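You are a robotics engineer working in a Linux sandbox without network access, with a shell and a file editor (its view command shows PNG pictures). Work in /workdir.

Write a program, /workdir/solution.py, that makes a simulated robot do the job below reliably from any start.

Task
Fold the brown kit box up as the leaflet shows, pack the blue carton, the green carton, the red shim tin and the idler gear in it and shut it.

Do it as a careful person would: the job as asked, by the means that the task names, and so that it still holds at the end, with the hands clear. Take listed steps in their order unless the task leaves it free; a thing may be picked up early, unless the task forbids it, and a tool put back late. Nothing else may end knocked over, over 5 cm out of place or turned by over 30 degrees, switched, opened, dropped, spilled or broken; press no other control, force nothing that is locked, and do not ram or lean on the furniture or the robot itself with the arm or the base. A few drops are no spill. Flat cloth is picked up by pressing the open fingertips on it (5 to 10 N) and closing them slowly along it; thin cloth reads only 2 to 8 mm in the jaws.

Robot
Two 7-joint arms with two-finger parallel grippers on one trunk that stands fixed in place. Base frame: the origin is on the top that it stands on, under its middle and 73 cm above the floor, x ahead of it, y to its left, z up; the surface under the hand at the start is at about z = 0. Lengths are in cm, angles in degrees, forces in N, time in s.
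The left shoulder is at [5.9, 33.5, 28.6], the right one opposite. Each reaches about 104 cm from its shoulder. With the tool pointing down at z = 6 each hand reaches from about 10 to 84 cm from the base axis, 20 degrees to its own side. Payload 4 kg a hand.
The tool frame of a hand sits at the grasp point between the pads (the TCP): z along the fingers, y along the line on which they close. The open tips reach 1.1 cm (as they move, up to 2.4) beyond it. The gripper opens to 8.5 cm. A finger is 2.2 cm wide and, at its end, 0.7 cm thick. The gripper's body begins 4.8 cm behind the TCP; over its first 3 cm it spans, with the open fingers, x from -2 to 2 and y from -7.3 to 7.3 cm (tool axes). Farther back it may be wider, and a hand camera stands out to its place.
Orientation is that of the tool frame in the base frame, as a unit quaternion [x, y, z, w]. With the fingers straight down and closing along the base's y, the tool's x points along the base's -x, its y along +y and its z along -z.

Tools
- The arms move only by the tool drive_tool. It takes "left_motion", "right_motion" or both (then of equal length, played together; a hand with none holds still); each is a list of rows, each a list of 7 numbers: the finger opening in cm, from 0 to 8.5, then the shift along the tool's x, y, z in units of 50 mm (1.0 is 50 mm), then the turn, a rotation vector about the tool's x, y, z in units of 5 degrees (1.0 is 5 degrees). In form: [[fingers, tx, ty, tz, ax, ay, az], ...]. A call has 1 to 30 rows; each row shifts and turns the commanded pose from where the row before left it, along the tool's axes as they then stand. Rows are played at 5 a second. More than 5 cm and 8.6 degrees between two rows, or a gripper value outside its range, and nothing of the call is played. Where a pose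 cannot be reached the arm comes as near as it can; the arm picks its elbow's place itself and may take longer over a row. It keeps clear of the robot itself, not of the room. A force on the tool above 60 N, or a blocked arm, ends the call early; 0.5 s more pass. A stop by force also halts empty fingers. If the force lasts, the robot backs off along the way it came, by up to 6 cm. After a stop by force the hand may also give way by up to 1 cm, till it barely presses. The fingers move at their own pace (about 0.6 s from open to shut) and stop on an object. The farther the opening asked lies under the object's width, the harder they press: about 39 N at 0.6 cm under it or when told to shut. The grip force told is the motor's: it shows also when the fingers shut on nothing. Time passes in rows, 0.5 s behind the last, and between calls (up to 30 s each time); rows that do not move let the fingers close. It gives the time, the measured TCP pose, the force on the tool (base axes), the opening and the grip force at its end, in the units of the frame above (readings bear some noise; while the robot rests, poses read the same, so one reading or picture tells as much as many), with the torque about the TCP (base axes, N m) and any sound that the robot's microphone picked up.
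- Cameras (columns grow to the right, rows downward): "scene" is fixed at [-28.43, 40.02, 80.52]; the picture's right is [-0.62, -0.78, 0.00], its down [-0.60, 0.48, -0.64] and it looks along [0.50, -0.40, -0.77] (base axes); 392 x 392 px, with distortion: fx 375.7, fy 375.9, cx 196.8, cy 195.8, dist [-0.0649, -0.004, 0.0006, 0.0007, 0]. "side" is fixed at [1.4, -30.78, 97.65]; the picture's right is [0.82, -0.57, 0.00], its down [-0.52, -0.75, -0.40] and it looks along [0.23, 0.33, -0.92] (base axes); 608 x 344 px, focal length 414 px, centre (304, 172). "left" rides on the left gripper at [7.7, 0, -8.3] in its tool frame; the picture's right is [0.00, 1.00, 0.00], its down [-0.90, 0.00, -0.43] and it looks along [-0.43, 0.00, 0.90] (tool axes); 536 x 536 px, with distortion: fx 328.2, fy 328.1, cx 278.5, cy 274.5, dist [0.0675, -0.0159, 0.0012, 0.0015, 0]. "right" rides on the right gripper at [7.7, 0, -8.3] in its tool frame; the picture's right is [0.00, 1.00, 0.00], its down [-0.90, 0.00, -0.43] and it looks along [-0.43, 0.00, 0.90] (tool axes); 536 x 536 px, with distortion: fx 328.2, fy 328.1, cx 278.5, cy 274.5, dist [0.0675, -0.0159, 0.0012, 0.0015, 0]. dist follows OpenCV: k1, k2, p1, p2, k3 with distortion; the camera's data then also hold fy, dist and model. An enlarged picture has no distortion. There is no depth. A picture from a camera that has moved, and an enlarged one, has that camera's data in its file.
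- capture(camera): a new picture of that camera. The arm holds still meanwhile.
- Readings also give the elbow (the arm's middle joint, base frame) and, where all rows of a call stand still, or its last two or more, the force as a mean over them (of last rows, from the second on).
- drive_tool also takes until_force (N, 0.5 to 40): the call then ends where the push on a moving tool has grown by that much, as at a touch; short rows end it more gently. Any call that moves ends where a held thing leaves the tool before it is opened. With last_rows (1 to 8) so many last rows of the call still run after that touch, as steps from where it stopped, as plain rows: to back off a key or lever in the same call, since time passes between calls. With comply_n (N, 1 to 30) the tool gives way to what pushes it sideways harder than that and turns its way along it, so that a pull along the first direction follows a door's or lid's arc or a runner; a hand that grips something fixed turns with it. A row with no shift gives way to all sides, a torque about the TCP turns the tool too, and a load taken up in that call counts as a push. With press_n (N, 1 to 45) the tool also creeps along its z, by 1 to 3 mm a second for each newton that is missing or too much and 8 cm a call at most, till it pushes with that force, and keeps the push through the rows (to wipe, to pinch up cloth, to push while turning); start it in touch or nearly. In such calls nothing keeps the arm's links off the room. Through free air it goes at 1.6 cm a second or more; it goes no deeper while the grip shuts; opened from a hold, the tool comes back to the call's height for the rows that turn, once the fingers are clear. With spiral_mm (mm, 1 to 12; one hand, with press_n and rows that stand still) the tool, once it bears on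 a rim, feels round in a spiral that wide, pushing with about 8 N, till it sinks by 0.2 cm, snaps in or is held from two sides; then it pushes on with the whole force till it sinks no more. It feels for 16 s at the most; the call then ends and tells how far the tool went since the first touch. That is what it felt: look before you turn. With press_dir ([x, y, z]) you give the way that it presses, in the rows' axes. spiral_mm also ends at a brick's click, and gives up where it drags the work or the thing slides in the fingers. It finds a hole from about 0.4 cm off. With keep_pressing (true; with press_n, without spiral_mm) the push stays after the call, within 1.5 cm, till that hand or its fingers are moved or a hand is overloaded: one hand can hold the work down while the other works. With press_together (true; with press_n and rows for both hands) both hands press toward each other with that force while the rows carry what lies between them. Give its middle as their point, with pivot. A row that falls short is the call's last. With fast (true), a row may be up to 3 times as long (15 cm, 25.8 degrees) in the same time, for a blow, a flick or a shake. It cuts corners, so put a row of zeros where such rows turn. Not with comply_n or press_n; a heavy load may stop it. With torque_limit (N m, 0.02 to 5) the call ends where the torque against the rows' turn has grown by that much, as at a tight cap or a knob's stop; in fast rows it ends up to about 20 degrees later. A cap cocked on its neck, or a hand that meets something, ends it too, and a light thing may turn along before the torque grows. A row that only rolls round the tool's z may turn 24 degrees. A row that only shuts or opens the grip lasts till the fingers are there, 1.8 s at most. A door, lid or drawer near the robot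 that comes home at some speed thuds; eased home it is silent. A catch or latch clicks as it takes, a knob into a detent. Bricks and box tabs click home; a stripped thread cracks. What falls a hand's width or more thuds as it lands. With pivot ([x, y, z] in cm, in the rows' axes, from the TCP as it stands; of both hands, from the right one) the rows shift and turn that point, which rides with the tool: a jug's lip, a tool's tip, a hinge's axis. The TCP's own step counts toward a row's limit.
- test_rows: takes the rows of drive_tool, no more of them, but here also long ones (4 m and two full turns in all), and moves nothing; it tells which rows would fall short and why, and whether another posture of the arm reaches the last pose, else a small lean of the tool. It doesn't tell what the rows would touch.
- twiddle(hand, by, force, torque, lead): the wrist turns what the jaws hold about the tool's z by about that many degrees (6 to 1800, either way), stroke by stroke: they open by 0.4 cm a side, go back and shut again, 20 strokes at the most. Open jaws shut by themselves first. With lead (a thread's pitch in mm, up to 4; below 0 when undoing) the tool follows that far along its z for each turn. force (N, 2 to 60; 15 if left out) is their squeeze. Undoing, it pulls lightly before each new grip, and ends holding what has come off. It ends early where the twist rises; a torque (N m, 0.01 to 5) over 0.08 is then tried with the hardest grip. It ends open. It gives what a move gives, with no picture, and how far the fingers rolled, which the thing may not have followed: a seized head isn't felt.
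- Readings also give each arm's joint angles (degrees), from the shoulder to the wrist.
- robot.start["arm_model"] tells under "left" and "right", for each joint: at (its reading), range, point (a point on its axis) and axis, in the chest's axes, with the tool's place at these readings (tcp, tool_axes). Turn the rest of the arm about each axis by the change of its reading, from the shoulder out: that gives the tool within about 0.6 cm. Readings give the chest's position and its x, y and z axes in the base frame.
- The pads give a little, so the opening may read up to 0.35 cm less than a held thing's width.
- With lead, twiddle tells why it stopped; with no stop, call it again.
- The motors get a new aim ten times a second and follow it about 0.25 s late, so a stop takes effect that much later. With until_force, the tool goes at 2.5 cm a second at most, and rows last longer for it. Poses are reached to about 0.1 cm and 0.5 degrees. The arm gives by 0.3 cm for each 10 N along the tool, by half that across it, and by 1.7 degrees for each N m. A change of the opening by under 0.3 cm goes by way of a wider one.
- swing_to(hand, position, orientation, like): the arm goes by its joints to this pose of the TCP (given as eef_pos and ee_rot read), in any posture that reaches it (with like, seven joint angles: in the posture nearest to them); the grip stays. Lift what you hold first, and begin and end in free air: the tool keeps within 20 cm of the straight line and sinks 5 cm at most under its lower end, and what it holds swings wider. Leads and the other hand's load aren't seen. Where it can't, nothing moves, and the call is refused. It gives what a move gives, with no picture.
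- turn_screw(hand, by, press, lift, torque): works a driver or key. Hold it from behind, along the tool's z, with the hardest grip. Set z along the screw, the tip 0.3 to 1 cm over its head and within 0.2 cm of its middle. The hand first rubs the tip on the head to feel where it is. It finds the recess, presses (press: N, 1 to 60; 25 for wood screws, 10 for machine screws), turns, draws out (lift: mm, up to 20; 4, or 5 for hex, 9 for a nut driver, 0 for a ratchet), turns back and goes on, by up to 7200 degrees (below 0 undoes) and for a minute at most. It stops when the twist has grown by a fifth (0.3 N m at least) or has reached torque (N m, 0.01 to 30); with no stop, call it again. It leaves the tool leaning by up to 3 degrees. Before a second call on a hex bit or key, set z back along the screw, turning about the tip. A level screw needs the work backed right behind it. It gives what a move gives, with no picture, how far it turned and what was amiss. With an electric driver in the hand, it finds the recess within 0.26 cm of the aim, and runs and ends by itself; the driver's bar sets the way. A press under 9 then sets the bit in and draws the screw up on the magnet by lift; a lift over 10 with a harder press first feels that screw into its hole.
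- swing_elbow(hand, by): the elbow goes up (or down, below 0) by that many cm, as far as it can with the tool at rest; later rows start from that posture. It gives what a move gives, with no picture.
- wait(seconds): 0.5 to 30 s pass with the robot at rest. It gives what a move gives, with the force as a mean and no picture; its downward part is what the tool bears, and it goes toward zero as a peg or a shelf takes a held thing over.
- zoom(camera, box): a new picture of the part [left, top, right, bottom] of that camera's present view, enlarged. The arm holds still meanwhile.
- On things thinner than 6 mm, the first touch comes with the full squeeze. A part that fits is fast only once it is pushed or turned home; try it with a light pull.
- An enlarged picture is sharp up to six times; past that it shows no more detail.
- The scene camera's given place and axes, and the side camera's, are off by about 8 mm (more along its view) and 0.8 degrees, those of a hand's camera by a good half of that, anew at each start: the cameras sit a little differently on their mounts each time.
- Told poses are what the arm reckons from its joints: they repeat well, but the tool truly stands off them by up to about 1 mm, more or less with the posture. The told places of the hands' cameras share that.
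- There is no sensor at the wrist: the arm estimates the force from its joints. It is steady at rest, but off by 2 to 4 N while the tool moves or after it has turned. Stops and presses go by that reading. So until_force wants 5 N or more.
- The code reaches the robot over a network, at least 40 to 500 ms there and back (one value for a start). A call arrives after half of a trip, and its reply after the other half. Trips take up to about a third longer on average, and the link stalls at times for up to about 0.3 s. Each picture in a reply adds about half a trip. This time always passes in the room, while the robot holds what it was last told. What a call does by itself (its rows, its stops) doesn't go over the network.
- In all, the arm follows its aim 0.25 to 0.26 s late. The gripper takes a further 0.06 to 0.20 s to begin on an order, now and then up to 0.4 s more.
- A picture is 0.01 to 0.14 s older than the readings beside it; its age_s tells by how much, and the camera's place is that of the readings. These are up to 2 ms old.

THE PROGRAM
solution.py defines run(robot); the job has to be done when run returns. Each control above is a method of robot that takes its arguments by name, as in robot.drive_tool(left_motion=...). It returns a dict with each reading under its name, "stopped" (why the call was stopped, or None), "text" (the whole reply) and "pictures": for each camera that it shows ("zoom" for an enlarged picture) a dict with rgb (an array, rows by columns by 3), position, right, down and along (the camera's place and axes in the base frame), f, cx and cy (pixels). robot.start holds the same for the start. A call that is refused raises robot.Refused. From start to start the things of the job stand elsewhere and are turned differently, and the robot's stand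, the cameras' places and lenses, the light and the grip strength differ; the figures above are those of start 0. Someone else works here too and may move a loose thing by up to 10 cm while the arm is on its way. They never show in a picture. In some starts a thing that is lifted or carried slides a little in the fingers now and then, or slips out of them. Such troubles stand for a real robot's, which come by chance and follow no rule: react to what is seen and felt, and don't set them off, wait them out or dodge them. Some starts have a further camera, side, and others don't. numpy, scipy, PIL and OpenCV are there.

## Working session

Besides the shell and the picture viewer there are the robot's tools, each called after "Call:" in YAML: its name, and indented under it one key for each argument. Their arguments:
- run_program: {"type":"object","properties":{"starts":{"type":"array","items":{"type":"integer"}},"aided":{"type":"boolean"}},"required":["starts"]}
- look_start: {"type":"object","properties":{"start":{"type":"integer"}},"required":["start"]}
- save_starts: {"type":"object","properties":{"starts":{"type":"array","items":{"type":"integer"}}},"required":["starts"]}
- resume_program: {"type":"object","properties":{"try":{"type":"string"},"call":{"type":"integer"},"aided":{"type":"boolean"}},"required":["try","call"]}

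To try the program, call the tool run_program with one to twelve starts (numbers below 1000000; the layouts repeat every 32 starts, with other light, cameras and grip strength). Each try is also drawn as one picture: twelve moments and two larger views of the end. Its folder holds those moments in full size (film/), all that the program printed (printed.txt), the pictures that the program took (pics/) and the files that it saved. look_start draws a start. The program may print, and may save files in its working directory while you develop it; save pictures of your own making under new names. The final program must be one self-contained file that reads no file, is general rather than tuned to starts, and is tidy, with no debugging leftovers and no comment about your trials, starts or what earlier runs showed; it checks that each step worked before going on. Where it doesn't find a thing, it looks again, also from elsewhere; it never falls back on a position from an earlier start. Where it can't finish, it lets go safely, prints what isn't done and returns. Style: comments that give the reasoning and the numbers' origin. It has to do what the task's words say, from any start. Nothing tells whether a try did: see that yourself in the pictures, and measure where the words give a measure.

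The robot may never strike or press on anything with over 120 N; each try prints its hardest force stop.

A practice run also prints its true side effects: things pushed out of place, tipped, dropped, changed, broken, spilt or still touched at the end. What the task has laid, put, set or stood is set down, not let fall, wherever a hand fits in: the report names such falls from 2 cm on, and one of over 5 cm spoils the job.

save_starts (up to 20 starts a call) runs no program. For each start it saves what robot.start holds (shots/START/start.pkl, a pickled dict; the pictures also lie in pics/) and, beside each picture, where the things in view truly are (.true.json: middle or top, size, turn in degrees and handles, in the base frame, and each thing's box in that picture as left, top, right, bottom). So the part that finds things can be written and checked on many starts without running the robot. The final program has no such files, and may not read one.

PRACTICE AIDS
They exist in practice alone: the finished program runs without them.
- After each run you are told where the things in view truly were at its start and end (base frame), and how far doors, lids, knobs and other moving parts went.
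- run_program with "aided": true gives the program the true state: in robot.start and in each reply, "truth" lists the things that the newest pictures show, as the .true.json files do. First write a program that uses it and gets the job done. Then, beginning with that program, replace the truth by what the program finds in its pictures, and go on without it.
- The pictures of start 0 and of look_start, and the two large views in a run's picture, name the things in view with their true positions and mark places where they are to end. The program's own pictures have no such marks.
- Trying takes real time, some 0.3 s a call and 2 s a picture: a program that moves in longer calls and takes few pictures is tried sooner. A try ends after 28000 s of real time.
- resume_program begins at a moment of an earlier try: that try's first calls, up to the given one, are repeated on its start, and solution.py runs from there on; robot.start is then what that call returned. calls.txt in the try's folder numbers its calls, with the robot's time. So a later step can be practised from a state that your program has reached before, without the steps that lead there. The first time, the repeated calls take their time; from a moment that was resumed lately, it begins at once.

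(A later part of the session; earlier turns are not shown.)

```bash
cd /workdir && cat src/5_run.py dev/eyes_truth.py dev/dbg.py
```

```text
# ---------------------------------------------------------------- the job

def station(box, s):
    """Where a hand waits and looks: off a front corner, tipped so that it sees past its fingers."""
    return box.way((7, s * 13, 20), turn("z", s * 50) @ down(x=20), OPEN)


def strokes(box):
    """The places through which the flat blank is slid to FLAT_PLACE.

    A blank that lies the wrong way round is turned about the middle of its length, midway
    between the trunk and the leaflet, by as much per stroke as the hands can follow.
    """
    swivel = wrap(FLAT_PLACE.heading - box.heading)
    if abs(swivel) <= 45:
        return [FLAT_PLACE]
    pivot, middle = vec(19, 0), -5.5
    headings = np.linspace(box.heading, box.heading + swivel, int(abs(swivel) // 50) + 2)
    if np.linalg.norm(box.world((middle, 0, 0))[:2] - pivot) < 1.2:
        headings = headings[1:]
    return [Frame(*(pivot - polar(middle, h)), h) for h in headings] + [FLAT_PLACE]


def work_area(box, flat):
    """(frame, X from, X to, half width) rectangles that the box and the fingers will sweep."""
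    area = [(FLAT_PLACE, -28, 21, 13.5), (FLAT_PLACE, 1.5, 4.5, 16.5)]
    if flat:
        places = [box] + strokes(box)
        for a, b in zip(places, places[1:]):
            change = vec(b.x - a.x, b.y - a.y, wrap(b.heading - a.heading))
            for share in np.linspace(0, 1, 7)[1:]:
                between = Frame(*(a + share * change))
                area += [(between, -22.5, 12.2, 13), (between, -27.4, END_X, WALL_Y)]
    return area


def clearance(area, place):
    gaps = []
    for frame, rear, front, half in area:
        x, y, _ = frame.local((place.x, place.y, 0))
        gaps.append(np.hypot(max(rear - x, x - front, 0), max(abs(y) - half, 0)))
    return min(gaps)


class Job:
    # Two rows of two, with room for the fingers between the parts and beside the walls.
    SPOTS = [(x, y) for x in (-3.1, 2.5) for y in (-3.7, 3.7)]

    def __init__(self, robot):
        self.arms = Arms(robot)
        self.eyes = Eyes(self.arms)
        self.wings_done = set()

    @property
    def box(self):
        return self.eyes.box

    @property
    def angles(self):
        return self.eyes.angles

    def look(self, *creases, near=None):
        """Withdraw both hands and measure the box; `creases` are those that may have moved."""
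        near = near or self.box
        stand = Frame(np.clip(near.x, 21, 35), np.clip(near.y, -5, 5), 0)
        self.arms.park({s: [station(stand, s)] for s in SIDES})
        self.eyes.measure(near, creases)

    def let_go(self):
        """Open what holds anything and lift both hands clear of the box."""
        arms = self.arms
        for s in SIDES:
            try:
                if arms.gap(s) > CARD / 2:
                    arms.grip(s, min(arms.gap(s) + 2, OPEN))
                arms.move({s: [arms.above(s, np.clip(25 - arms.aim[s].p[2], 0, 12))]})
            except Trouble as trouble:
                print(f"The {HAND[s]} hand could not rise: {trouble}")

    def achieve(self, what, act, done, creases=(), tries=4):
        """Do a step and look, until it is seen to be done."""
        for _ in range(tries):
            if done():
                return
            near = None
            try:
                near = act()
            except Trouble as trouble:
                print(f"Trouble while trying to {what}: {trouble}")
                self.let_go()
            self.look(*creases, near=near)
        if not done():
            raise GiveUp(f"could not {what}")

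    def is_at(self, place, distance=0.8, angle=3):
        return (np.hypot(self.box.x - place.x, self.box.y - place.y) < distance
                and abs(wrap(self.box.heading - place.heading)) < angle)

    # ---- parts

    def grasps(self, name, part, targets):
        """Ways to take a part to one of `targets`, the most upright first.

        Near an arm's base only a leaning hand, or the other arm, can reach.  The hand leans
        about its closing line only, so that both pads stay level on the low part.
        """
        options = []
        yaws = range(-150, 151, 30) if PARTS[name][1] else wrap(part.heading + np.arange(0, 360, 90))
        for s in SIDES:
            chain, other = self.arms.chain[s], self.arms.chain[-s]
            for yaw in yaws:
                for lean in (0, -12, 12, -24, 24):
                    source = part._replace(heading=yaw)
                    for rank, (target, leans) in enumerate(targets):
                        wrists = [chain.wrist(f.way((0, 0, 0), down(x=lean))) for f in (source, target)]
                        if leans[0] <= lean <= leans[1] and all(
                                26.5 < np.linalg.norm(w - chain.shoulder) < 69
                                and np.linalg.norm((w - other.shoulder)[:2]) > 15
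                                and np.linalg.norm(w[:2]) > 11 for w in wrists):
                            natural = bearing(wrists[0] - chain.shoulder) / 2
                            behind_trunk = max(0, 12 - wrists[0][0]) * (s * part.y < 0)
                            cost = abs(lean) + 0.1 * abs(yaw - natural) + 2 * behind_trunk + 0.01 * rank
                            options.append((cost, s, source, lean, target))
                            break
        return [option[1:] for option in sorted(options)]

    def transfer(self, name, targets, floor):
        """Pick a part up and set it down at the first that suits of (frame, range of leans)."""
        arms = self.arms
        rest = {s: TABLE.way((48, s * 40, 20), down(), OPEN) for s in SIDES}
        part = self.eyes.find_part(name)

        def at(frame, height, gap, step=4.5):
            """The height is that of the pads' lowest corner once they have closed on the part."""
            way = frame.way((0, 0, height + 0.25 + HALF_WIDTH * abs(sin(lean))), down(x=lean), 5, step)
            return way._replace(gap=gap)

        def via(gap):
            return at(Frame(32, np.clip(part.y, -18, 18), source.heading), 12, gap)

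        arms.park({s: [rest[s]] for s in SIDES})
        for s, source, lean, target in self.grasps(name, part, targets)[:16]:
            if arms.can_reach(s, [via(OPEN), at(source, 5, OPEN), at(source, 0, 7.5), at(source, 5, 5),
                                  via(5), at(target, 8, 5), at(target, 0, 5)]):
                break
        else:
            raise Trouble(f"the {name} is out of reach")
        arms.move({s: [via(OPEN), at(source, 5, OPEN)]}, wait=0.2)
        # A last look from right above: the part may have been moved meanwhile.
        source = self.eyes.pinpoint(name, s, source)
        arms.move({s: [at(source, 3, 7.5), at(source, 2.3, 7.5)]})
        arms.move({s: [at(source, 0, 7.5, 0.5)]}, until_force=12)
        size = PARTS[name][0]
        width = arms.grip(s)
        if not size[1] - 0.6 < width < size[0] + 0.4:
            raise Trouble(f"the {name} is not squarely in the fingers")
        arms.move({s: [at(source, 5, 0, 2.5), via(0), at(target, 8, 0), at(target, floor + 1.8, 0, 3)]})
        if arms.gap(s) < width - 1:
            raise Trouble(f"the {name} slipped out")
        # The part may have slid down in the fingers, so feel for the ground.
        arms.move({s: [at(target, floor, 0, 0.4)]}, until_force=8)
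        arms.grip(s, width + 1.1)
        arms.move({s: [arms.above(s, 14)]})
        self.eyes.parts[name] = target

    def clear_table(self, flat=False):
        """Set aside the parts that lie where the blank or the folding fingers will pass."""
        area = work_area(self.box, flat)

        def set_aside(name):
            part = self.eyes.parts[name]
            others = [p for n, p in self.eyes.parts.items() if n != name]
            free = [Frame(x, s * y, 0) for x in (18, 22, 26, 30) for y in range(22, 40, 3) for s in SIDES]
            free = [f for f in free if clearance(area, f) > 4.5
                    and all(np.hypot(f.x - p.x, f.y - p.y) > 9.5 for p in others)]
            free.sort(key=lambda f: np.hypot(f.x - 30, f.y - part.y))
            self.transfer(name, [(f, (-24, 24)) for f in free], 0)

        for name, (size, is_round) in PARTS.items():
            radius = size[0] / 2 if is_round else np.hypot(*size[:2]) / 2
            self.achieve(f"set the {name} aside", lambda: set_aside(name),
                         lambda: clearance(area, self.eyes.parts[name]) > radius)

    def is_packed(self, name):
        part = self.eyes.parts[name]
        x, y, _ = self.box.local((part.x, part.y, 0))
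        return -4.7 < x < 3.6 and abs(y) < 5.6

    def pack(self):
        def put_in(name):
            others = [p for n, p in self.eyes.parts.items() if n != name]
            targets = []
            for x, y in self.SPOTS:
                spot = Frame(*self.box.world((x, y, 0))[:2], self.box.heading)
                if all(np.hypot(spot.x - p.x, spot.y - p.y) > 4.6 for p in others):
                    # The hand may lean far only away from the nearer wall.
                    targets.append((spot, (-12, 24) if x < 0 else (-24, 12)))
            self.transfer(name, targets, CARD)

        def room(name):
            part = self.eyes.parts[name]
            return min(np.hypot(*(self.arms.chain[s].shoulder[:2] - part[:2])) for s in SIDES)

        # Parts close to an arm's base allow the fewest grasps, so they choose their spots first.
        for name in sorted(PARTS, key=room):
            self.achieve(f"pack the {name}", lambda: put_in(name), lambda: self.is_packed(name))

    # ---- box

    def place_blank(self):
        def stroke():
            goal = strokes(self.box)[0]
            drag(self.arms, self.box, goal)
            return goal

        self.clear_table(flat=True)
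        self.achieve("slide the blank into place", stroke, lambda: self.is_at(FLAT_PLACE), tries=12)

    def fold_front(self):
        arms = self.arms

        def roll_and_lock():
            if self.angles["front"] < 80:
                roll_front(arms, self.box)
            arms.move({RIGHT: [station(self.box, RIGHT)]})
            lock_front(arms, self.box)

        arms.clicks = 0
        self.achieve("lock the front wall", roll_and_lock,
                     lambda: arms.clicks >= 2 and self.angles["front"] > 80, FRONT)

    def move_box(self, goal):
        def act():
            carry(self.arms, self.box, goal)
            return goal

        self.achieve("move the box", act, lambda: self.is_at(goal, 1.2, 5))

    def fold_lid(self):
        arms = self.arms

        def act():
            box = self.eyes.box = raise_lid(arms, self.box, self.angles)
            for s in SIDES:
                if s not in self.wings_done:
                    fold_wing(arms, box, s)
                    self.wings_done.add(s)
                if s == LEFT:
                    hand_over(arms, box)
            fold_flap(arms, box)
            return PACK_PLACE

        self.achieve("fold the lid's wings and flap", act,
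                     lambda: len(self.wings_done) == 2 and self.angles["flap"] > 25, LID_PARTS)

    def fold(self):
        arms = self.arms
        self.eyes.survey()
        self.place_blank()
        for s in SIDES:
            self.clear_table()
            self.achieve("raise a side", lambda: raise_side(arms, self.box, s),
                         lambda: self.angles["side", s] > 65, [("side", s)])
        for s in SIDES:
            self.achieve("fold a front ear", lambda: fold_front_ear(arms, self.box, s),
                         lambda: self.angles["front ear", s] > 60, [("front ear", s), ("side", s)])
        self.fold_front()
        self.move_box(LID_PLACE)
        for s in SIDES:
            self.achieve("fold a back ear", lambda: fold_back_ear(arms, self.box, s),
                         lambda: self.angles["back ear", s] > 70, [("back ear", s)])
        self.fold_lid()

    def shut(self):
        self.achieve("shut the lid", lambda: shut_lid(self.arms, self.box, self.angles),
                     lambda: self.angles["back"] + self.angles["lid"] > 174, LID_PARTS)


def run(robot):
    job = Job(robot)
    to_do = [("folding the box", job.fold), ("packing the parts", job.pack), ("shutting the lid", job.shut)]
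    try:
        while to_do:
            to_do[0][1]()
            to_do.pop(0)
        print("The box is folded, packed and shut.")
    except (GiveUp, Trouble) as reason:
        job.let_go()
        print(f"Stopped: {reason}. Not done: {', '.join(what for what, _ in to_do)}.")
FRONT=['front','top','inner']+[(n,s) for n in('side','front ear') for s in SIDES]
LID_PARTS=['back','lid','flap',('wing',1),('wing',-1)]
class Eyes:
    def __init__(s,arms): s.arms=arms; s.parts={}; s.angles={}; s.box=None
    def upd(s):
        s.box,s.angles,s.parts=truth_state()
    def shoot(s,tag,cams=('left','right')):
        P={c:s.arms.call('capture',camera=c)['pictures'][c] for c in cams}; keep(tag,P); s.upd()
    def survey(s):
        for k in SIDES: s.arms.swing(k,TABLE.way((28,k*20,24),down(-k*25),OPEN))
        s.shoot('survey',('left','right','scene'))
        s.arms.park({k:[station(FLAT_PLACE,k)] for k in SIDES}); s.shoot('first')
    def measure(s,near,creases): s.shoot('look')
    def find_part(s,n): return s.parts[n]
    def pinpoint(s,n,k,src):
        s.shoot('pin_'+n.split()[0],(HAND[k],)); p=s.parts[n]
        return p._replace(heading=src.heading+(0 if PARTS[n][1] else (p.heading-src.heading+45)%90-45))


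# ======== debug layer
import pickle, time, traceback
def print(*a):
    with open('log.txt','a') as fh: fh.write(' '.join(str(x) for x in a)+'\n')
def f(v,n=1): return str(np.round(np.array(v,float),n).tolist()).replace(', ',',').replace('.0,',',').replace('.0]',']')
TR={}; SEEN={}; G={'n':0,'t':0,'call':0,'w0':time.time()}
NAMES={'front wall':'front','wall top':'top','inner wall':'inner','back wall':'back','lid':'lid','lid flap':'flap'}
for k_,w_ in((1,'right'),(-1,'left')):
    NAMES.update({w_+' side':('side',k_),w_+' front ear':('front ear',k_),w_+' back ear':('back ear',k_),w_+' lid wing':('wing',k_)})
def short(k): return k if isinstance(k,str) else ''.join(w[0] for w in k[0].split())+'+-'[k[1]<0]
def absorb(r):
    for t in r.get('truth') or []: TR[t['name'].replace('brown kit box','').strip() or 'box']=t
def truth_state():
    b=TR['box']
    return (Frame(*b['centre'][:2],wrap(b['yaw']-90)),{v:TR.get(k,{}).get('now',0) for k,v in NAMES.items()},
            {n:Frame(*TR[n]['centre'][:2],TR[n]['yaw']) for n in PARTS if n in TR})
def keep(tag,P):
    G['n']+=1
    if FAKE: return
    Q={c:{k:(cv2.imencode('.png',v)[1] if k=='rgb' else v) for k,v in p.items()} for c,p in P.items()}
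    T=None
    if TR: b,a,p=truth_state(); T=(tuple(b),a,{k:tuple(v) for k,v in p.items()},dict(TR))
    pickle.dump((Q,T),open(f"k{G['n']:02d}_{tag}.pkl",'wb'))
def state(tag):
    o=''
    if TR:
        b,a,_=truth_state()
        o=f(b)+' '+' '.join(f'{short(k)}={v:.0f}' for k,v in a.items() if abs(v-SEEN.get(k,0))>1.5 and not SEEN.update({k:v}))
    print(f"#{G['call']} t{G['t']:.0f} {tag}",o)
FAKE=False; VERBOSE=set(); G['in']=[]
_call=Arms.call
def call(self,control,**kw):
    r=_call(self,control,**kw); absorb(r); G['call']+=1; G['t']=r.get('t',G['t'])
    if r.get('stopped'): print('   STOP',G['call'],str(r['stopped'])[:120])
    for l in r['text'].split('\n'):
        if 'out of reach' in l or 'heard' in l or 'fall short' in l: print('   NOTE',G['call'],l[:170])
    if control=='drive_tool' and VERBOSE&set(G['in']):
        b=G['job'].box
        state('  . '+' '.join(f"{HAND[s][0]}{f(b.local(self.pose(s)[0]+self.pose(s)[1][:,2]*2.39))}F{f(r[HAND[s]+'_ft_force'],0)}g{self.gap(s)}" for s in SIDES))
    return r
Arms.call=call
def traced(fn):
    def g(*a,**k):
        G['in'].append(fn.__name__)
        try: return fn(*a,**k)
        finally:
            G['in'].pop(); G.setdefault('did',[]).append(fn.__name__)
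            if fn.__name__ in('look','raise_lid','fold_wing'): state(','.join(x for x in G.pop('did') if x!='look'))
    return g
for n_ in 'drag raise_side fold_front_ear roll_front lock_front carry fold_back_ear raise_lid fold_wing fold_flap shut_lid'.split(): globals()[n_]=traced(globals()[n_])
Job.look=traced(Job.look); Job.transfer=traced(Job.transfer)
_init=Job.__init__
def init(self,robot): G['job']=self; _init(self,robot)
Job.__init__=init
_run=run
def run(robot):
    absorb(robot.start)
    try: (globals().get('experiment') or _run)(robot)
    except Exception: print(traceback.format_exc())
    state('end'); print('wall',round(time.time()-G['w0']))
```

```bash
cd /workdir && cat lg vw dev/fake.py dev/cam.py dev/mont.py; ls runs | tail -5; nproc; free -g; cat > mk <<'EOF'
#!/bin/bash
# mk [truth|eyes] [extra]
E=dev/eyes_truth.py; [ "$1" = eyes ] && E=src/3_eyes.py
cat src/1_base.py src/2_model.py $E src/4_job.py src/5_run.py dev/dbg.py $2 > solution.py && python3 -m py_compile solution.py
EOF
chmod +x mk; ./mk truth; echo ok
```

```text
#!/bin/bash
d=$(ls -d /workdir/runs/* | tail -${2:-1} | head -1); echo $d; date +%T; cut -c1-${1:-220} $(find $d -name log.txt)
#!/bin/bash
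cd /workdir; d=$(ls -d runs/* | tail -1); rm -f v/a.png; tail -1 $d/calls.txt; python3 dev/mont.py v/a.png ${1:-3} ${2:-450} $d/pics/*zoom.png
"""offline kinematic check: python3 dev/fake.py START"""
import sys,os,pickle,json,glob,numpy as np
from scipy.spatial.transform import Rotation as Rot
os.makedirs('/tmp/fk',exist_ok=True); os.chdir('/tmp/fk')
src=''.join(open('/workdir/'+p).read() for p in('src/1_base.py','src/2_model.py','dev/eyes_truth.py','src/4_job.py','src/5_run.py','dev/dbg.py'))
M={}; exec(compile(src,'sol','exec'),M); M['FAKE']=True; M['print']=lambda *a:None
st=pickle.load(open('/workdir/shots/31/start.pkl','rb')); Frame=M['Frame']; H=M['HAND']
def body(p,R,g):
    w=5.2+g*.13
    S=[(0,s*(g/2+.6),1.6,.8) for s in(1,-1)]+[(0,s*(g/2+1.6),-2.5,1.6) for s in(1,-1)]+[(0,s*w,-6.3,1.4) for s in(1,-1)]+[(0,0,z,3.9) for z in(-9,-13,-18,-24)]+[(0,0,-31,5)]+[(-3.6,s,z,1.8) for s in(1,-1) for z in(-7.5,-10.5)]+[(7.7,0,-8.6,2),(7,0,-13.5,3)]
    S=np.array(S); return S[:,:3]@R.T+p,S[:,3]
class Fake:
    class Refused(Exception): pass
    def __init__(s):
        s.start=st; s.ch={k:M['Chain'](st,H[k]) for k in(1,-1)}; s.q={k:np.array(st[H[k]+'_joint angles']) for k in(1,-1)}
        s.P={k:list(s.ch[k].forward(s.q[k])[:2])+[8.5] for k in(1,-1)}; s.t=0; s.m={}; s.fake_gap=.9
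    def rd(s):
        r={'stopped':None,'text':'','t':s.t}
        for k in(1,-1):
            p,R,g=s.P[k]; r.update({H[k]+'_eef_pos':p.tolist(),H[k]+'_ee_rot':Rot.from_matrix(R).as_quat().tolist(),H[k]+'_finger_gap':g,H[k]+'_joint angles':s.q[k].tolist()})
        return r
    def lo(s,n,v): s.m[n]=min(s.m.get(n,999),v)
    def drive_tool(s,left_motion=None,right_motion=None,**kw):
        n=len(left_motion or right_motion); s.t+=n*.2+.65
        for i in range(n):
            for k,m in((1,left_motion),(-1,right_motion)):
                if not m: continue
                r=np.array(m[i]); assert np.linalg.norm(r[1:4])<=1 and np.linalg.norm(r[4:])*5<=8.6 and 0<=r[0]<=8.5
                p,R,_=s.P[k]; s.P[k]=[p+R@r[1:4]*5,R@Rot.from_rotvec(np.radians(r[4:]*5)).as_matrix(),r[0]]
                for _ in range(6):
                    p,R,pt,ax=s.ch[k].forward(s.q[k]); e=np.r_[(s.P[k][0]-p)/31,Rot.from_matrix(s.P[k][1]@R.T).as_rotvec()]
                    J=np.r_[np.cross(ax,p-pt).T/31,ax.T]; s.q[k]=s.q[k]+.7*np.degrees(J.T@np.linalg.solve(J@J.T+1e-3*np.eye(6),e))
                h=H[k][0]; q=s.q[k]; s.lo(h+'d',np.linalg.norm(pt[5]-pt[1])); s.lo(h+'j6',q[5]); s.lo(h+'j2',q[1]); s.lo(h+'lim',min(175-abs(q[[0,2,4,6]]).max(),117-abs(q[5])))
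            (a,ra),(b,rb)=body(*s.P[1]),body(*s.P[-1]); s.lo('hh',(np.linalg.norm(a[:,None]-b,axis=2)-ra[:,None]-rb).min())
            c=np.r_[a,b]; rc=np.r_[ra,rb]
            s.lo('pole',min((np.hypot(c[:,0],c[:,1])-2-rc).min(),(np.linalg.norm(np.maximum(abs(c-[0,0,5.5])-[7,4,5.5],0),axis=1)-rc).min()))
            s.lo('leaf',np.hypot(np.maximum(-.8*(c[:,0]-43.3)+.6*c[:,2],0),np.maximum(abs(c[:,1])-31,0)).__sub__(rc).min())
        return s.rd()
    def swing_to(s,hand,position,orientation,like):
        k=1 if hand=='left' else -1; s.q[k]=np.array(like); s.P[k][:2]=np.array(position),Rot.from_quat(orientation).as_matrix(); s.t+=2.5; s.m['swing']=s.m.get('swing',0)+1; return s.rd()
R=Fake(); A=M['Arms'](R)
import inspect
def gap(s):
    n=[x.function for x in inspect.stack(0)[1:4]]
    return .9 if 'pinch_front' in n else .66 if n[0]=='fold_wing' else .3
A.gap=gap
def go(tag,fn,*a,look=None):
    t=R.t; R.m={}; o=fn(A,*a)
    if look: A.park({k:[M['station'](Frame(look.x,look.y,0),k)] for k in(1,-1)})
    print(f'{tag:9s} {R.t-t:3.0f}s',' '.join(f'{k}={v:.0f}' if k[1]=='j' or 'lim' in k else f'{k}={v:.1f}' for k,v in sorted(R.m.items()))); return o
F,L,W,P=[M[k+'_PLACE'] for k in('FLAT','LID','WING','PACK')]
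for k in(1,-1): A.swing(k,M['station'](F,k))
go('drag',M['drag'],Frame(17.2,3.5,-36),F,look=F)
b=Frame(15.1,-2.5,164)
for g in M['strokes'](b): go('turn',M['drag'],b,g,look=F); b=g
for k in(1,-1): go('side',M['raise_side'],F,k,look=F)
for k in(1,-1): go('ear',M['fold_front_ear'],F,k,look=F)
go('roll',M['roll_front'],F); A.move({-1:[M['station'](F,-1)]}); go('lock',M['lock_front'],F,look=F); go('carry',M['carry'],F,L,look=L)
for k in(1,-1): go('bear',M['fold_back_ear'],L,k,look=L)
go('lid',M['raise_lid'],L,dict(back=0,lid=0,flap=0)); go('wing',M['fold_wing'],W,1); go('over',M['hand_over'],W); go('wing',M['fold_wing'],W,-1); go('flap',M['fold_flap'],W,look=P)
go('shut',M['shut_lid'],P,dict(back=40,lid=0,flap=45),look=P); print(R.t)
import cv2,json,numpy as np
A=np.array
def load(p):
    c=json.load(open(p[:-4]+'.json')); c={k:(A(v) if isinstance(v,list) else v) for k,v in c.items()}
    c['rgb']=cv2.imread(p)[:,:,::-1].copy(); return c
def proj(c,P):
    d=np.asarray(P,float)-c['position']; z=d@c['along']; x=d@c['right']/z; y=d@c['down']/z
    if 'dist' in c:
        k1,k2,p1,p2,k3=c['dist']; r2=x*x+y*y; s=1+k1*r2+k2*r2**2+k3*r2**3
        x,y=x*s+2*p1*x*y+p2*(r2+2*x*x),y*s+p1*(r2+2*y*y)+2*p2*x*y
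    return np.stack([c['cx']+c['f']*x,c['cy']+c.get('fy',c['f'])*y],-1)
import cv2,sys,glob,numpy as np
# mont.py out cols width files...
out,cols,w=sys.argv[1],int(sys.argv[2]),int(sys.argv[3]); fs=sys.argv[4:]
I=[]
for f in fs:
    i=cv2.imread(f); i=cv2.resize(i,(w,int(w*i.shape[0]/i.shape[1])),interpolation=cv2.INTER_AREA if w<i.shape[1] else cv2.INTER_CUBIC)
    i=np.clip(255*(i/255.)**0.75,0,255).astype(np.uint8)
    cv2.putText(i,f.split('/')[-1][:-4],(3,14),0,.5,(0,255,255),1); I.append(i)
h=max(i.shape[0] for i in I); I=[np.pad(i,((0,h-i.shape[0]),(0,0),(0,0))) for i in I]
while len(I)%cols: I.append(0*I[0])
cv2.imwrite(out,np.vstack([np.hstack(I[k:k+cols]) for k in range(0,len(I),cols)]))
034_start31
035_start31
036_start31
037_start31
038_start31
2
               total        used        free      shared  buff/cache   available
Mem:               3           0           3           0           0           3
Swap:              0           0           0
ok
```

View /workdir/start0/pics/000_scene.png

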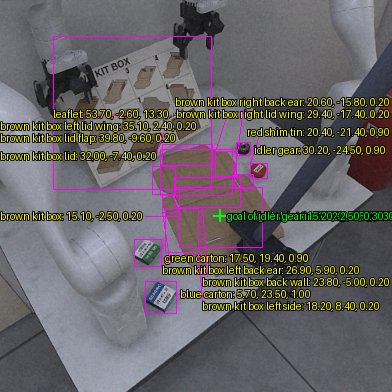

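Call:
run_program:
  starts: [31,16]
  aided: true

```text
start 31: the program ran to its end; ended at 171 s after 81 calls; force stops 4, the hardest at 70 N; side effects: none; picture: runs/039_start31/film.png
truly, at the start (base frame, cm): brown kit box middle [25.8, 4.0, 0.2], turned 92.0 degrees; blue carton middle [17.8, -17.1, 1.0], turned 82.0 degrees; brown kit box inside top [25.6, 4.0, 0.3], turned 92.0 degrees; green carton middle [8.0, -22.8, 0.9], turned -4.0 degrees; red shim tin middle [28.8, 34.9, 0.9], turned 161.0 degrees; idler gear middle [22.3, 24.4, 0.9], turned -35.0 degrees; brown kit box left front ear middle [35.5, -6.9, 0.2], turned to -0.0 degrees (shut 90.0, open 0.0); brown kit box wall top middle [37.3, 4.5, 0.2], turned to -0.0 degrees (shut 90.0, open 0.0); brown kit box front wall middle [34.9, 4.4, 0.2], turned to -0.0 degrees (shut 90.0, open 0.0); brown kit box inner wall middle [39.8, 4.6, 0.2], turned to -0.0 degrees (shut 90.0, open 0.0); brown kit box left side middle [26.2, -7.3, 0.2], turned to 0.0 degrees (shut 90.0, open 0.0); brown kit box right front ear middle [34.6, 15.7, 0.2], turned to -0.0 degrees (shut 90.0, open 0.0); brown kit box left back ear middle [17.2, -7.6, 0.2], turned to 0.0 degrees (shut 90.0, open 0.0); brown kit box back wall middle [16.7, 3.7, 0.2], turned to -0.0 degrees (shut 90.0, open 0.0); brown kit box right side middle [25.4, 15.4, 0.2], turned to 0.0 degrees (shut 90.0, open 0.0); brown kit box right back ear middle [16.4, 15.0, 0.2], turned to 0.0 degrees (shut 90.0, open 0.0)
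truly, at the end (base frame, cm): brown kit box middle [22.8, 0.5, 0.2], turned 90.0 degrees; blue carton middle [17.8, -17.1, 1.0], turned 82.0 degrees; brown kit box inside top [22.6, 0.5, 0.3], turned 90.0 degrees; green carton middle [8.0, -22.8, 0.9], turned -4.0 degrees; red shim tin middle [28.8, 34.9, 0.9], turned 161.0 degrees; idler gear middle [22.3, 24.4, 0.9], turned -35.0 degrees; brown kit box right front ear middle [29.9, 7.7, 2.9], turned to 77.0 degrees (shut 90.0, open 0.0); brown kit box left front ear middle [30.0, -6.6, 2.9], turned to 76.9 degrees (shut 90.0, open 0.0); brown kit box inner wall middle [31.0, 0.5, 6.1], turned to 26.3 degrees (shut 90.0, open 0.0); brown kit box left side middle [22.8, -9.3, 2.2], turned to 74.7 degrees (shut 90.0, open 0.0); brown kit box right side middle [22.7, 10.2, 2.2], turned to 75.0 degrees (shut 90.0, open 0.0); brown kit box wall top middle [32.1, 0.5, 4.0], turned to 41.5 degrees (shut 90.0, open 0.0); brown kit box front wall middle [30.9, 0.5, 1.9], turned to 54.5 degrees (shut 90.0, open 0.0); brown kit box left back ear middle [13.8, -9.4, 2.2], turned to -1.0 degrees (shut 90.0, open 0.0); brown kit box right back ear middle [13.7, 10.1, 2.2], turned to -0.8 degrees (shut 90.0, open 0.0); brown kit box back wall middle [13.7, 0.4, 0.2], turned to -0.0 degrees (shut 90.0, open 0.0)
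truly, parts that move: brown kit box left front ear turns from 90 (shut) to 0 (open) degrees: -0 at the start, -3.7 to 139.7 on the way, 76.9 at the end; brown kit box wall top turns from 90 (shut) to 0 (open) degrees: -0 at the start, -0 to 76.3 on the way, 41.5 at the end; brown kit box front wall turns from 90 (shut) to 0 (open) degrees: -0 at the start, -0 to 95.1 on the way, 54.5 at the end; brown kit box inner wall turns from 90 (shut) to 0 (open) degrees: -0 at the start, -0 to 40.8 on the way, 26.3 at the end; brown kit box left side turns from 90 (shut) to 0 (open) degrees: 0 at the start, 0 to 136.2 on the way, 74.7 at the end; brown kit box right front ear turns from 90 (shut) to 0 (open) degrees: -0 at the start, -4.2 to 139.5 on the way, 77 at the end; brown kit box left back ear turns from 90 (shut) to 0 (open) degrees: 0 at the start, -3.7 to 0.2 on the way, -1 at the end; brown kit box back wall turns from 90 (shut) to 0 (open) degrees: -0 at the start, -0 to 0.3 on the way, -0 at the end

start 16: the program ran to its end; ended at 295 s after 124 calls; force stops 0; side effects: none; picture: runs/039_start16/film.png
truly, at the start (base frame, cm): brown kit box middle [21.2, -3.4, 0.2], turned 92.0 degrees; blue carton middle [28.7, -37.3, 1.0], turned -131.0 degrees; brown kit box inside top [21.0, -3.4, 0.3], turned 92.0 degrees; green carton middle [0.4, -21.8, 0.9], turned 123.0 degrees; red shim tin middle [3.5, 22.0, 0.9], turned 160.0 degrees; idler gear middle [14.3, 16.0, 0.9], turned 162.0 degrees; brown kit box right front ear middle [30.2, 8.2, 0.2], turned to -0.0 degrees (shut 90.0, open 0.0); brown kit box inner wall middle [35.2, -3.0, 0.2], turned to -0.0 degrees (shut 90.0, open 0.0); brown kit box wall top middle [32.8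, -3.1, 0.2], turned to -0.0 degrees (shut 90.0, open 0.0); brown kit box front wall middle [30.3, -3.1, 0.2], turned to -0.0 degrees (shut 90.0, open 0.0); brown kit box left front ear middle [30.8, -14.4, 0.2], turned to -0.0 degrees (shut 90.0, open 0.0); brown kit box left side middle [21.5, -14.7, 0.2], turned to 0.0 degrees (shut 90.0, open 0.0); brown kit box right side middle [20.9, 7.9, 0.2], turned to 0.0 degrees (shut 90.0, open 0.0); brown kit box left back ear middle [12.5, -14.9, 0.2], turned to 0.0 degrees (shut 90.0, open 0.0)
truly, at the end (base frame, cm): brown kit box middle [22.3, -0.4, 0.2], turned 90.0 degrees; blue carton middle [28.7, -37.3, 1.0], turned -131.0 degrees; brown kit box inside top [22.2, -0.4, 0.3], turned 90.0 degrees; green carton middle [0.4, -21.8, 0.9], turned 123.0 degrees; red shim tin middle [3.5, 22.0, 0.9], turned 160.0 degrees; idler gear middle [14.3, 16.0, 0.9], turned 162.0 degrees; brown kit box right front ear middle [29.5, 6.9, 3.0], turned to 76.7 degrees (shut 90.0, open 0.0); brown kit box left front ear middle [29.6, -7.6, 3.0], turned to 75.7 degrees (shut 90.0, open 0.0); brown kit box right side middle [22.3, 9.4, 2.2], turned to 73.1 degrees (shut 90.0, open 0.0); brown kit box left side middle [22.3, -10.2, 2.2], turned to 73.1 degrees (shut 90.0, open 0.0); brown kit box inner wall middle [35.5, -0.4, 2.1], turned to -0.1 degrees (shut 90.0, open 0.0); brown kit box right back ear middle [13.3, 9.4, 2.2], turned to -0.9 degrees (shut 90.0, open 0.0); brown kit box front wall middle [31.4, -0.4, 0.2], turned to 0.0 degrees (shut 90.0, open 0.0); brown kit box wall top middle [33.8, -0.4, 0.4], turned to 45.3 degrees (shut 90.0, open 0.0); brown kit box left back ear middle [13.3, -10.2, 2.2], turned to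 -0.9 degrees (shut 90.0, open 0.0); brown kit box back wall middle [13.2, -0.4, 0.2], turned to 0.1 degrees (shut 90.0, open 0.0)
truly, parts that move: brown kit box right front ear turns from 90 (shut) to 0 (open) degrees: -0 at the start, -3.3 to 139.5 on the way, 76.7 at the end; brown kit box inner wall turns from 90 (shut) to 0 (open) degrees: -0 at the start, -0.4 to -0 on the way, -0.1 at the end; brown kit box wall top turns from 90 (shut) to 0 (open) degrees: -0 at the start, -0 to 45.3 on the way, 45.3 at the end; brown kit box front wall turns from 90 (shut) to 0 (open) degrees: -0 at the start, -0 to 0.2 on the way, 0 at the end; brown kit box left front ear turns from 90 (shut) to 0 (open) degrees: -0 at the start, -4.1 to 137.9 on the way, 75.7 at the end; brown kit box left side turns from 90 (shut) to 0 (open) degrees: 0 at the start, 0 to 136.4 on the way, 73.1 at the end; brown kit box right side turns from 90 (shut) to 0 (open) degrees: 0 at the start, 0 to 136 on the way, 73.1 at the end; brown kit box left back ear turns from 90 (shut) to 0 (open) degrees: 0 at the start, -4.1 to 0.2 on the way, -0.9 at the end
```

```bash
cd /workdir && ./lg 220 2; ./lg 220 1
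```

```text
/workdir/runs/039_start16
23:36:41
#12 t29 drag [22.3,-0.9,0] 
#16 t37 drag [22.4,-0.3,0] 
#22 t53 raise_side [22.3,-0.5,1] s+=75
#28 t68 raise_side [22.4,-0.5,1] 
#34 t84 raise_side [22.3,-0.5,1] 
#41 t101 raise_side [22.3,-0.5,1] 
#47 t116 raise_side [22.3,-0.3,0] s-=75
#53 t129 fold_front_ear [22.3,-0.3,0] s+=73 fe+=77
#59 t142 fold_front_ear [22.3,-0.3,0] s-=73 fe-=76
Trouble while trying to lock the front wall: the front wall is not rolled over the ears
#74 t179 roll_front,lock_front [22.3,-0.3,0] top=42
Trouble while trying to lock the front wall: the front wall is not rolled over the ears
#89 t215 roll_front,lock_front [22.3,-0.4,0] 
Trouble while trying to lock the front wall: the front wall is not rolled over the ears
#104 t251 roll_front,lock_front [22.3,-0.4,0] top=44
Trouble while trying to lock the front wall: the front wall is not rolled over the ears
#120 t290 roll_front,lock_front [22.3,-0.4,0] 
Stopped: could not lock the front wall. Not done: folding the box, packing the parts, shutting the lid.
#124 t295 end [22.3,-0.4,0] 
wall 523
/workdir/runs/039_start31
23:36:41
#12 t26 drag [22.9,0.4,1] 
#18 t40 raise_side [22.8,0.3,1] s+=75
#24 t54 raise_side [22.8,0.4,1] s-=75
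#30 t66 fold_front_ear [22.8,0.4,1] s+=73 fe+=76
#36 t77 fold_front_ear [22.8,0.4,1] fe-=76
   STOP 40 stopped in row 11 (left hand): the force on the tool passed its limit at 70 N (the readings are from after the stop); th
Trouble while trying to lock the front wall: stopped in row 11 (left hand): the force on the tool passed its limit at 70 N (the readings are from after the stop); the commanded pose is now the measured one
#46 t99 roll_front [22.7,0.4,1] front=49 top=41 inner=14 s+=75
   STOP 50 stopped in row 11 (left hand): the force on the tool passed its limit at 70 N (the readings are from after the stop); th
Trouble while trying to lock the front wall: stopped in row 11 (left hand): the force on the tool passed its limit at 70 N (the readings are from after the stop); the commanded pose is now the measured one
#57 t123 roll_front [22.8,0.4,1] front=53 inner=23
   STOP 61 stopped in row 11 (left hand): the force on the tool passed its limit at 69 N (the readings are from after the stop); th
Trouble while trying to lock the front wall: stopped in row 11 (left hand): the force on the tool passed its limit at 69 N (the readings are from after the stop); the commanded pose is now the measured one
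#67 t145 roll_front [22.8,0.4,1] inner=25
   STOP 71 stopped in row 11 (left hand): the force on the tool passed its limit at 69 N (the readings are from after the stop); th
Trouble while trying to lock the front wall: stopped in row 11 (left hand): the force on the tool passed its limit at 69 N (the readings are from after the stop); the commanded pose is now the measured one
#77 t168 roll_front [22.8,0.5,0] 
Stopped: could not lock the front wall. Not done: folding the box, packing the parts, shutting the lid.
#81 t171 end [22.8,0.5,0] 
wall 319
```

View /workdir/runs/039_start31/film.png

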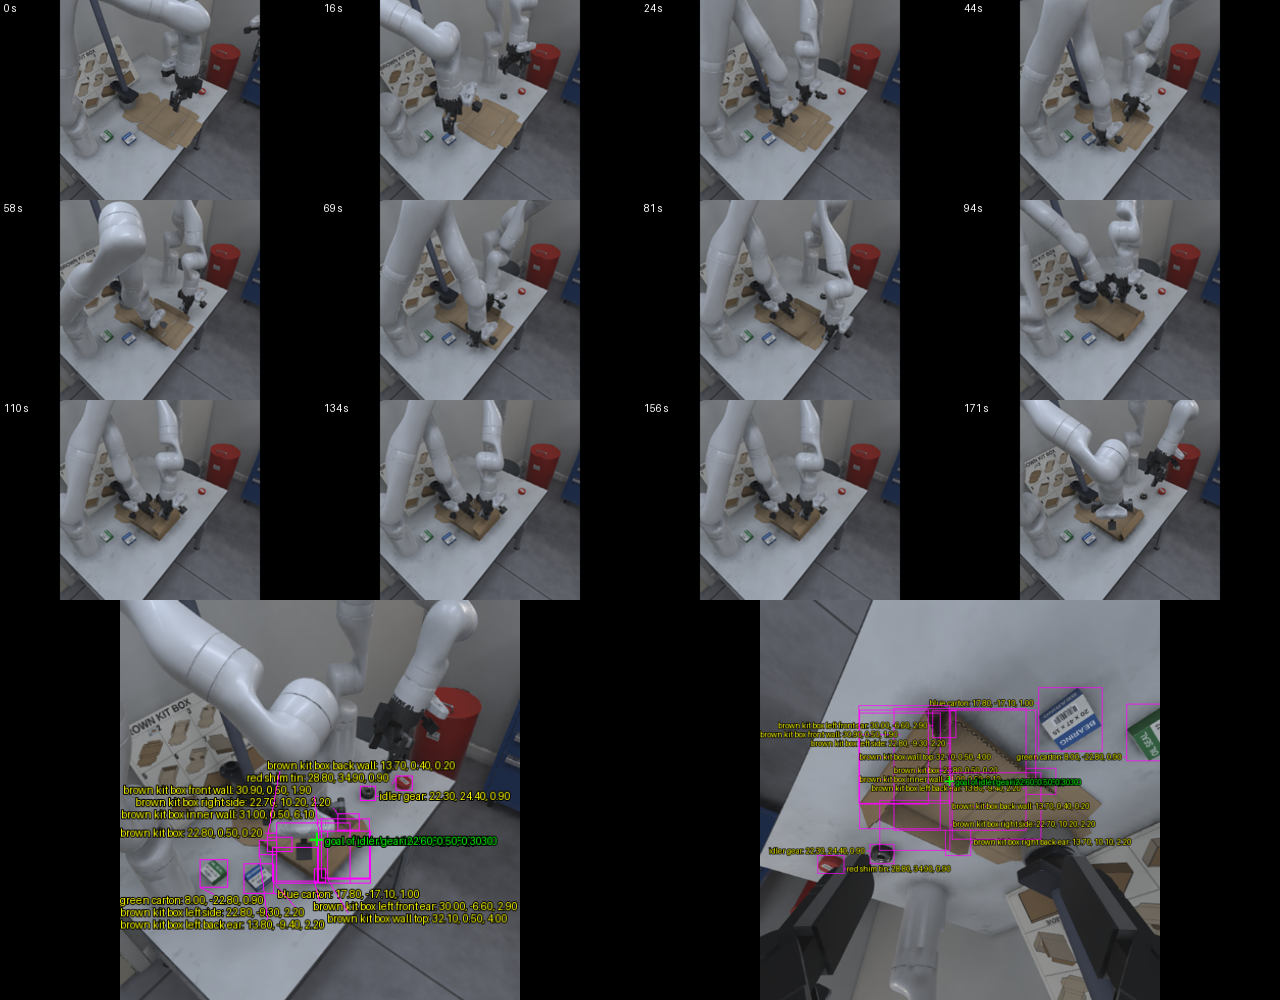

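```bash
cd /workdir && sed -n 17,45p runs/039_start31/calls.txt | cut -c1-150; cat dev/roll_ok.py; grep -n "def " dev/steps.py; sed -n 1,45p dev/steps.py
```

```text
17 40.4 s capture
18 40.5 s capture
19 43.8 s drive_tool
20 50.2 s drive_tool
21 52.0 s drive_tool
22 54.2 s drive_tool
23 54.3 s capture
24 54.4 s capture
25 57.7 s drive_tool
26 61.8 s drive_tool
27 63.3 s drive_tool
28 65.5 s drive_tool
29 65.6 s capture
30 65.7 s capture
31 69.0 s drive_tool
32 73.2 s drive_tool
33 74.7 s drive_tool
34 76.9 s drive_tool
35 77.0 s capture
36 77.1 s capture
37 81.0 s drive_tool
38 87.6 s drive_tool
39 88.6 s drive_tool
40 91.3 s drive_tool
41 92.5 s drive_tool
42 94.1 s drive_tool
43 96.8 s drive_tool
44 99.1 s swing_to
45 99.1 s capture
def main(b):
    B=Box(b); s=1
    W=lambda x,z,l=0,o=-1.1:B.w([x,0,z],lean(x=l),0,(o,0,2.39))
    free(b,-1); H=lean(x=-22,y=-20,yaw=-90)
    mv2(b,s,[W(17.5,6),W(17.5,.5)],[B.w([-3.5,0,5],H),B.w([-3.5,0,1.4],H)])
    mv(b,-s,[B.w([-3.5,0,0],H)],step=.4); rep(b,B,'held')
    for p in ((15,1.5),(13.5,2.5),(12,3.5),(11,4)):
        mv(b,s,[W(*p)],step=.7); rep(b,B,p,s)
    for fw,th in((10,100),(30,95),(50,90),(70,85),(85,82),(90,82)):
        mv(b,s,[W(*chain(fw,th,3.7)[1])],step=.7); rep(b,B,f'{fw},{th}',s)
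    snap(b,B.c+[5,0,3],24)
    for fw,th in((90,88),(90,105),(90,120),(90,135),(90,150),(90,165),(90,180),(90,190)):
        mv(b,s,[W(*chain(fw,th,3.2)[1],0,1.1)],step=.7); rep(b,B,f'{fw},{th}',s)
    snap(b,B.c+[5,0,3],24)
    mv(b,s,[W(5,1.5,0,1.1)],step=.7); rep(b,B,'back',s);snap(b,B.c+[5,0,3],24)
1:def hold_and(b,B,s,w,at=(0,2),deep=.7):
5:def side(b,s,seq):
15:def ear(b,s,e=1,top=135,wait=2):
21:def up(b,s,h=6): mv(b,s,[(b.cmd[HAND[s]][0]+[0,0,h],None,None)])
22:def free(b,s,h=5):
24:def e2(a): return A([cd(a),sd(a)])
25:def chain(fw,th,r):
29:def hold(b,B,s,at,H,w=None,deep=1.):
35:def backear(b,s,top=135,wait=1):
41:def carry(b,s,x,y,yaw=0):
46:def lidup(b,s):
48:    def W(t,z=1,g=0):
50:    def F(t,psi,dx=0,dz=-2.5,g=8):
62:def wing(b,B,s,x0=-7.3,z=12.5):
65:    def T(a,g,r=2.2,dz=0):
71:    def S(x,y,back=.5): g=max(x+back,0); return B.w(C+[x,s*y,0],R,g,(-1.1,s*g/2,tipz(g)))
75:def crush(b,B,s,x0=-7.3,z=12.5):
77:    def S(a,g,o,r=2.2):
83:def swing(b,s,w):
def hold_and(b,B,s,w,at=(0,2),deep=.7):
    H=lean(y=-s*20); x,y=at
    mv2(b,s,w,[B.w([x,-s*y,6],H),B.w([x,-s*y,1.2],H)])
    mv(b,-s,[B.w([x,-s*y,.5-deep-.3],H)],step=.4)
def side(b,s,seq):
    B=Box(b); D=lean(); W=lambda y,z:B.w([0,s*(y+.65),z],D)
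    hold_and(b,B,s,[W(14.1,6),W(14.1,1)])
    mv(b,s,[W(14,-.03),W(12.85,-.03)],step=.35)
    mv(b,s,[W(9.15+r*cd(a),r*sd(a)) for a,r in ((4,3.7),(8,3.6),(14,3.5),(20,3.4),(28,3.4),(36,3.4),(45,3.4))]); rep(b,B,'lift',s)
    r=3.6; arc=lambda k:W(9.15+r*cd(k)+.15*sd(k),.15+r*sd(k)-.15*cd(k))
    for top,wait in seq:
        mv(b,s,[arc(k) for k in np.linspace(55,top,8)],hold=int(wait*5)); rep(b,B,f'over{top} {wait}',s)
        mv(b,s,[arc(k) for k in np.linspace(top,60,6)[1:]]); rep(b,B,'rel',s)
    mv(b,s,[W(11.5,6)])
def ear(b,s,e=1,top=135,wait=2):
    B=Box(b); D=lean()
    W=lambda a,z,r=3.8:B.w([e*(6.6+r*cd(a)+1.1*sd(a)),s*(9.3-r*sd(a)+.65*cd(a)),z],D)
    mv(b,s,[W(-45,6),W(-45,1.5)])
    mv(b,s,[W(a,1.5) for a in np.linspace(-20,top,8)],hold=wait*5); rep(b,B,'ear',s)
    mv(b,s,[W(100,1.5),W(70,2),W(70,7)]); rep(b,B,'rel',s)
def up(b,s,h=6): mv(b,s,[(b.cmd[HAND[s]][0]+[0,0,h],None,None)])
def free(b,s,h=5):
    mv(b,s,[(b.cmd[HAND[s]][0]+[0,0,h],None,None)],hold=2); b.cmd[HAND[s]]=b.pose(HAND[s])
def e2(a): return A([cd(a),sd(a)])
def chain(fw,th,r):
    wt=min(th-12,90); ph=fw+th
    H1=A([6.9,.15])+4.35*e2(fw); H2=H1+.65*e2(fw+wt)
    return H1,H2+r*e2(ph)+.15*e2(ph-90)
def hold(b,B,s,at,H,w=None,deep=1.):
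    """hand s presses at box point, while the other goes through w"""
    off=min(((x,y,2.39) for x in(-1.1,1.1) for y in(-.65,.65)),key=lambda o:(H@A(o))[2]); dz=(H@(A(off)-[0,0,2.39]))[2]
    p=[B.w([*at,7],H),B.w([*at,.9-dz],H)]
    mv2(b,s,p,w) if w else mv(b,s,p)
    mv(b,s,[B.w([*at,.3-dz-deep],H)],step=.4)
def backear(b,s,top=135,wait=1):
    B=Box(b); D=lean(yaw=s*90); e=-1
    W=lambda a,z,r=3.8:B.w([e*(6.6+r*cd(a)+1.3*sd(a)),s*(9.3-r*sd(a)+1.1*cd(a)),z],D)
    hold(b,B,-s,(-1,-s*2),lean(x=10,y=-s*18,yaw=-s*90),[W(-50,7),W(-50,1.5)])
    mv(b,s,[W(a,1.5) for a in np.linspace(-20,top,8)],hold=wait*5); rep(b,B,'ear',s)
    mv(b,s,[W(100,1.5),W(70,2),W(70,7)]); free(b,-s,8); rep(b,B,'rel',s)
def carry(b,s,x,y,yaw=0):
    B=Box(b); W=lambda z,g:B.w([6.6,0,z],lean(yaw=s*90),g)
    mv(b,s,[W(7,3),W(1.5,3)]); mv(b,s,[W(1.5,0)],hold=2)
    B.c=A([x,y,0.]); B.M=rv([0,0,1],yaw)
    mv(b,s,[W(1.5,0)],step=2); mv(b,s,[W(1.5,3)],hold=2); mv(b,s,[W(8,3)],hold=1); b.cmd[HAND[s]]=b.pose(HAND[s]); rep(b,B,'carried',s)
```

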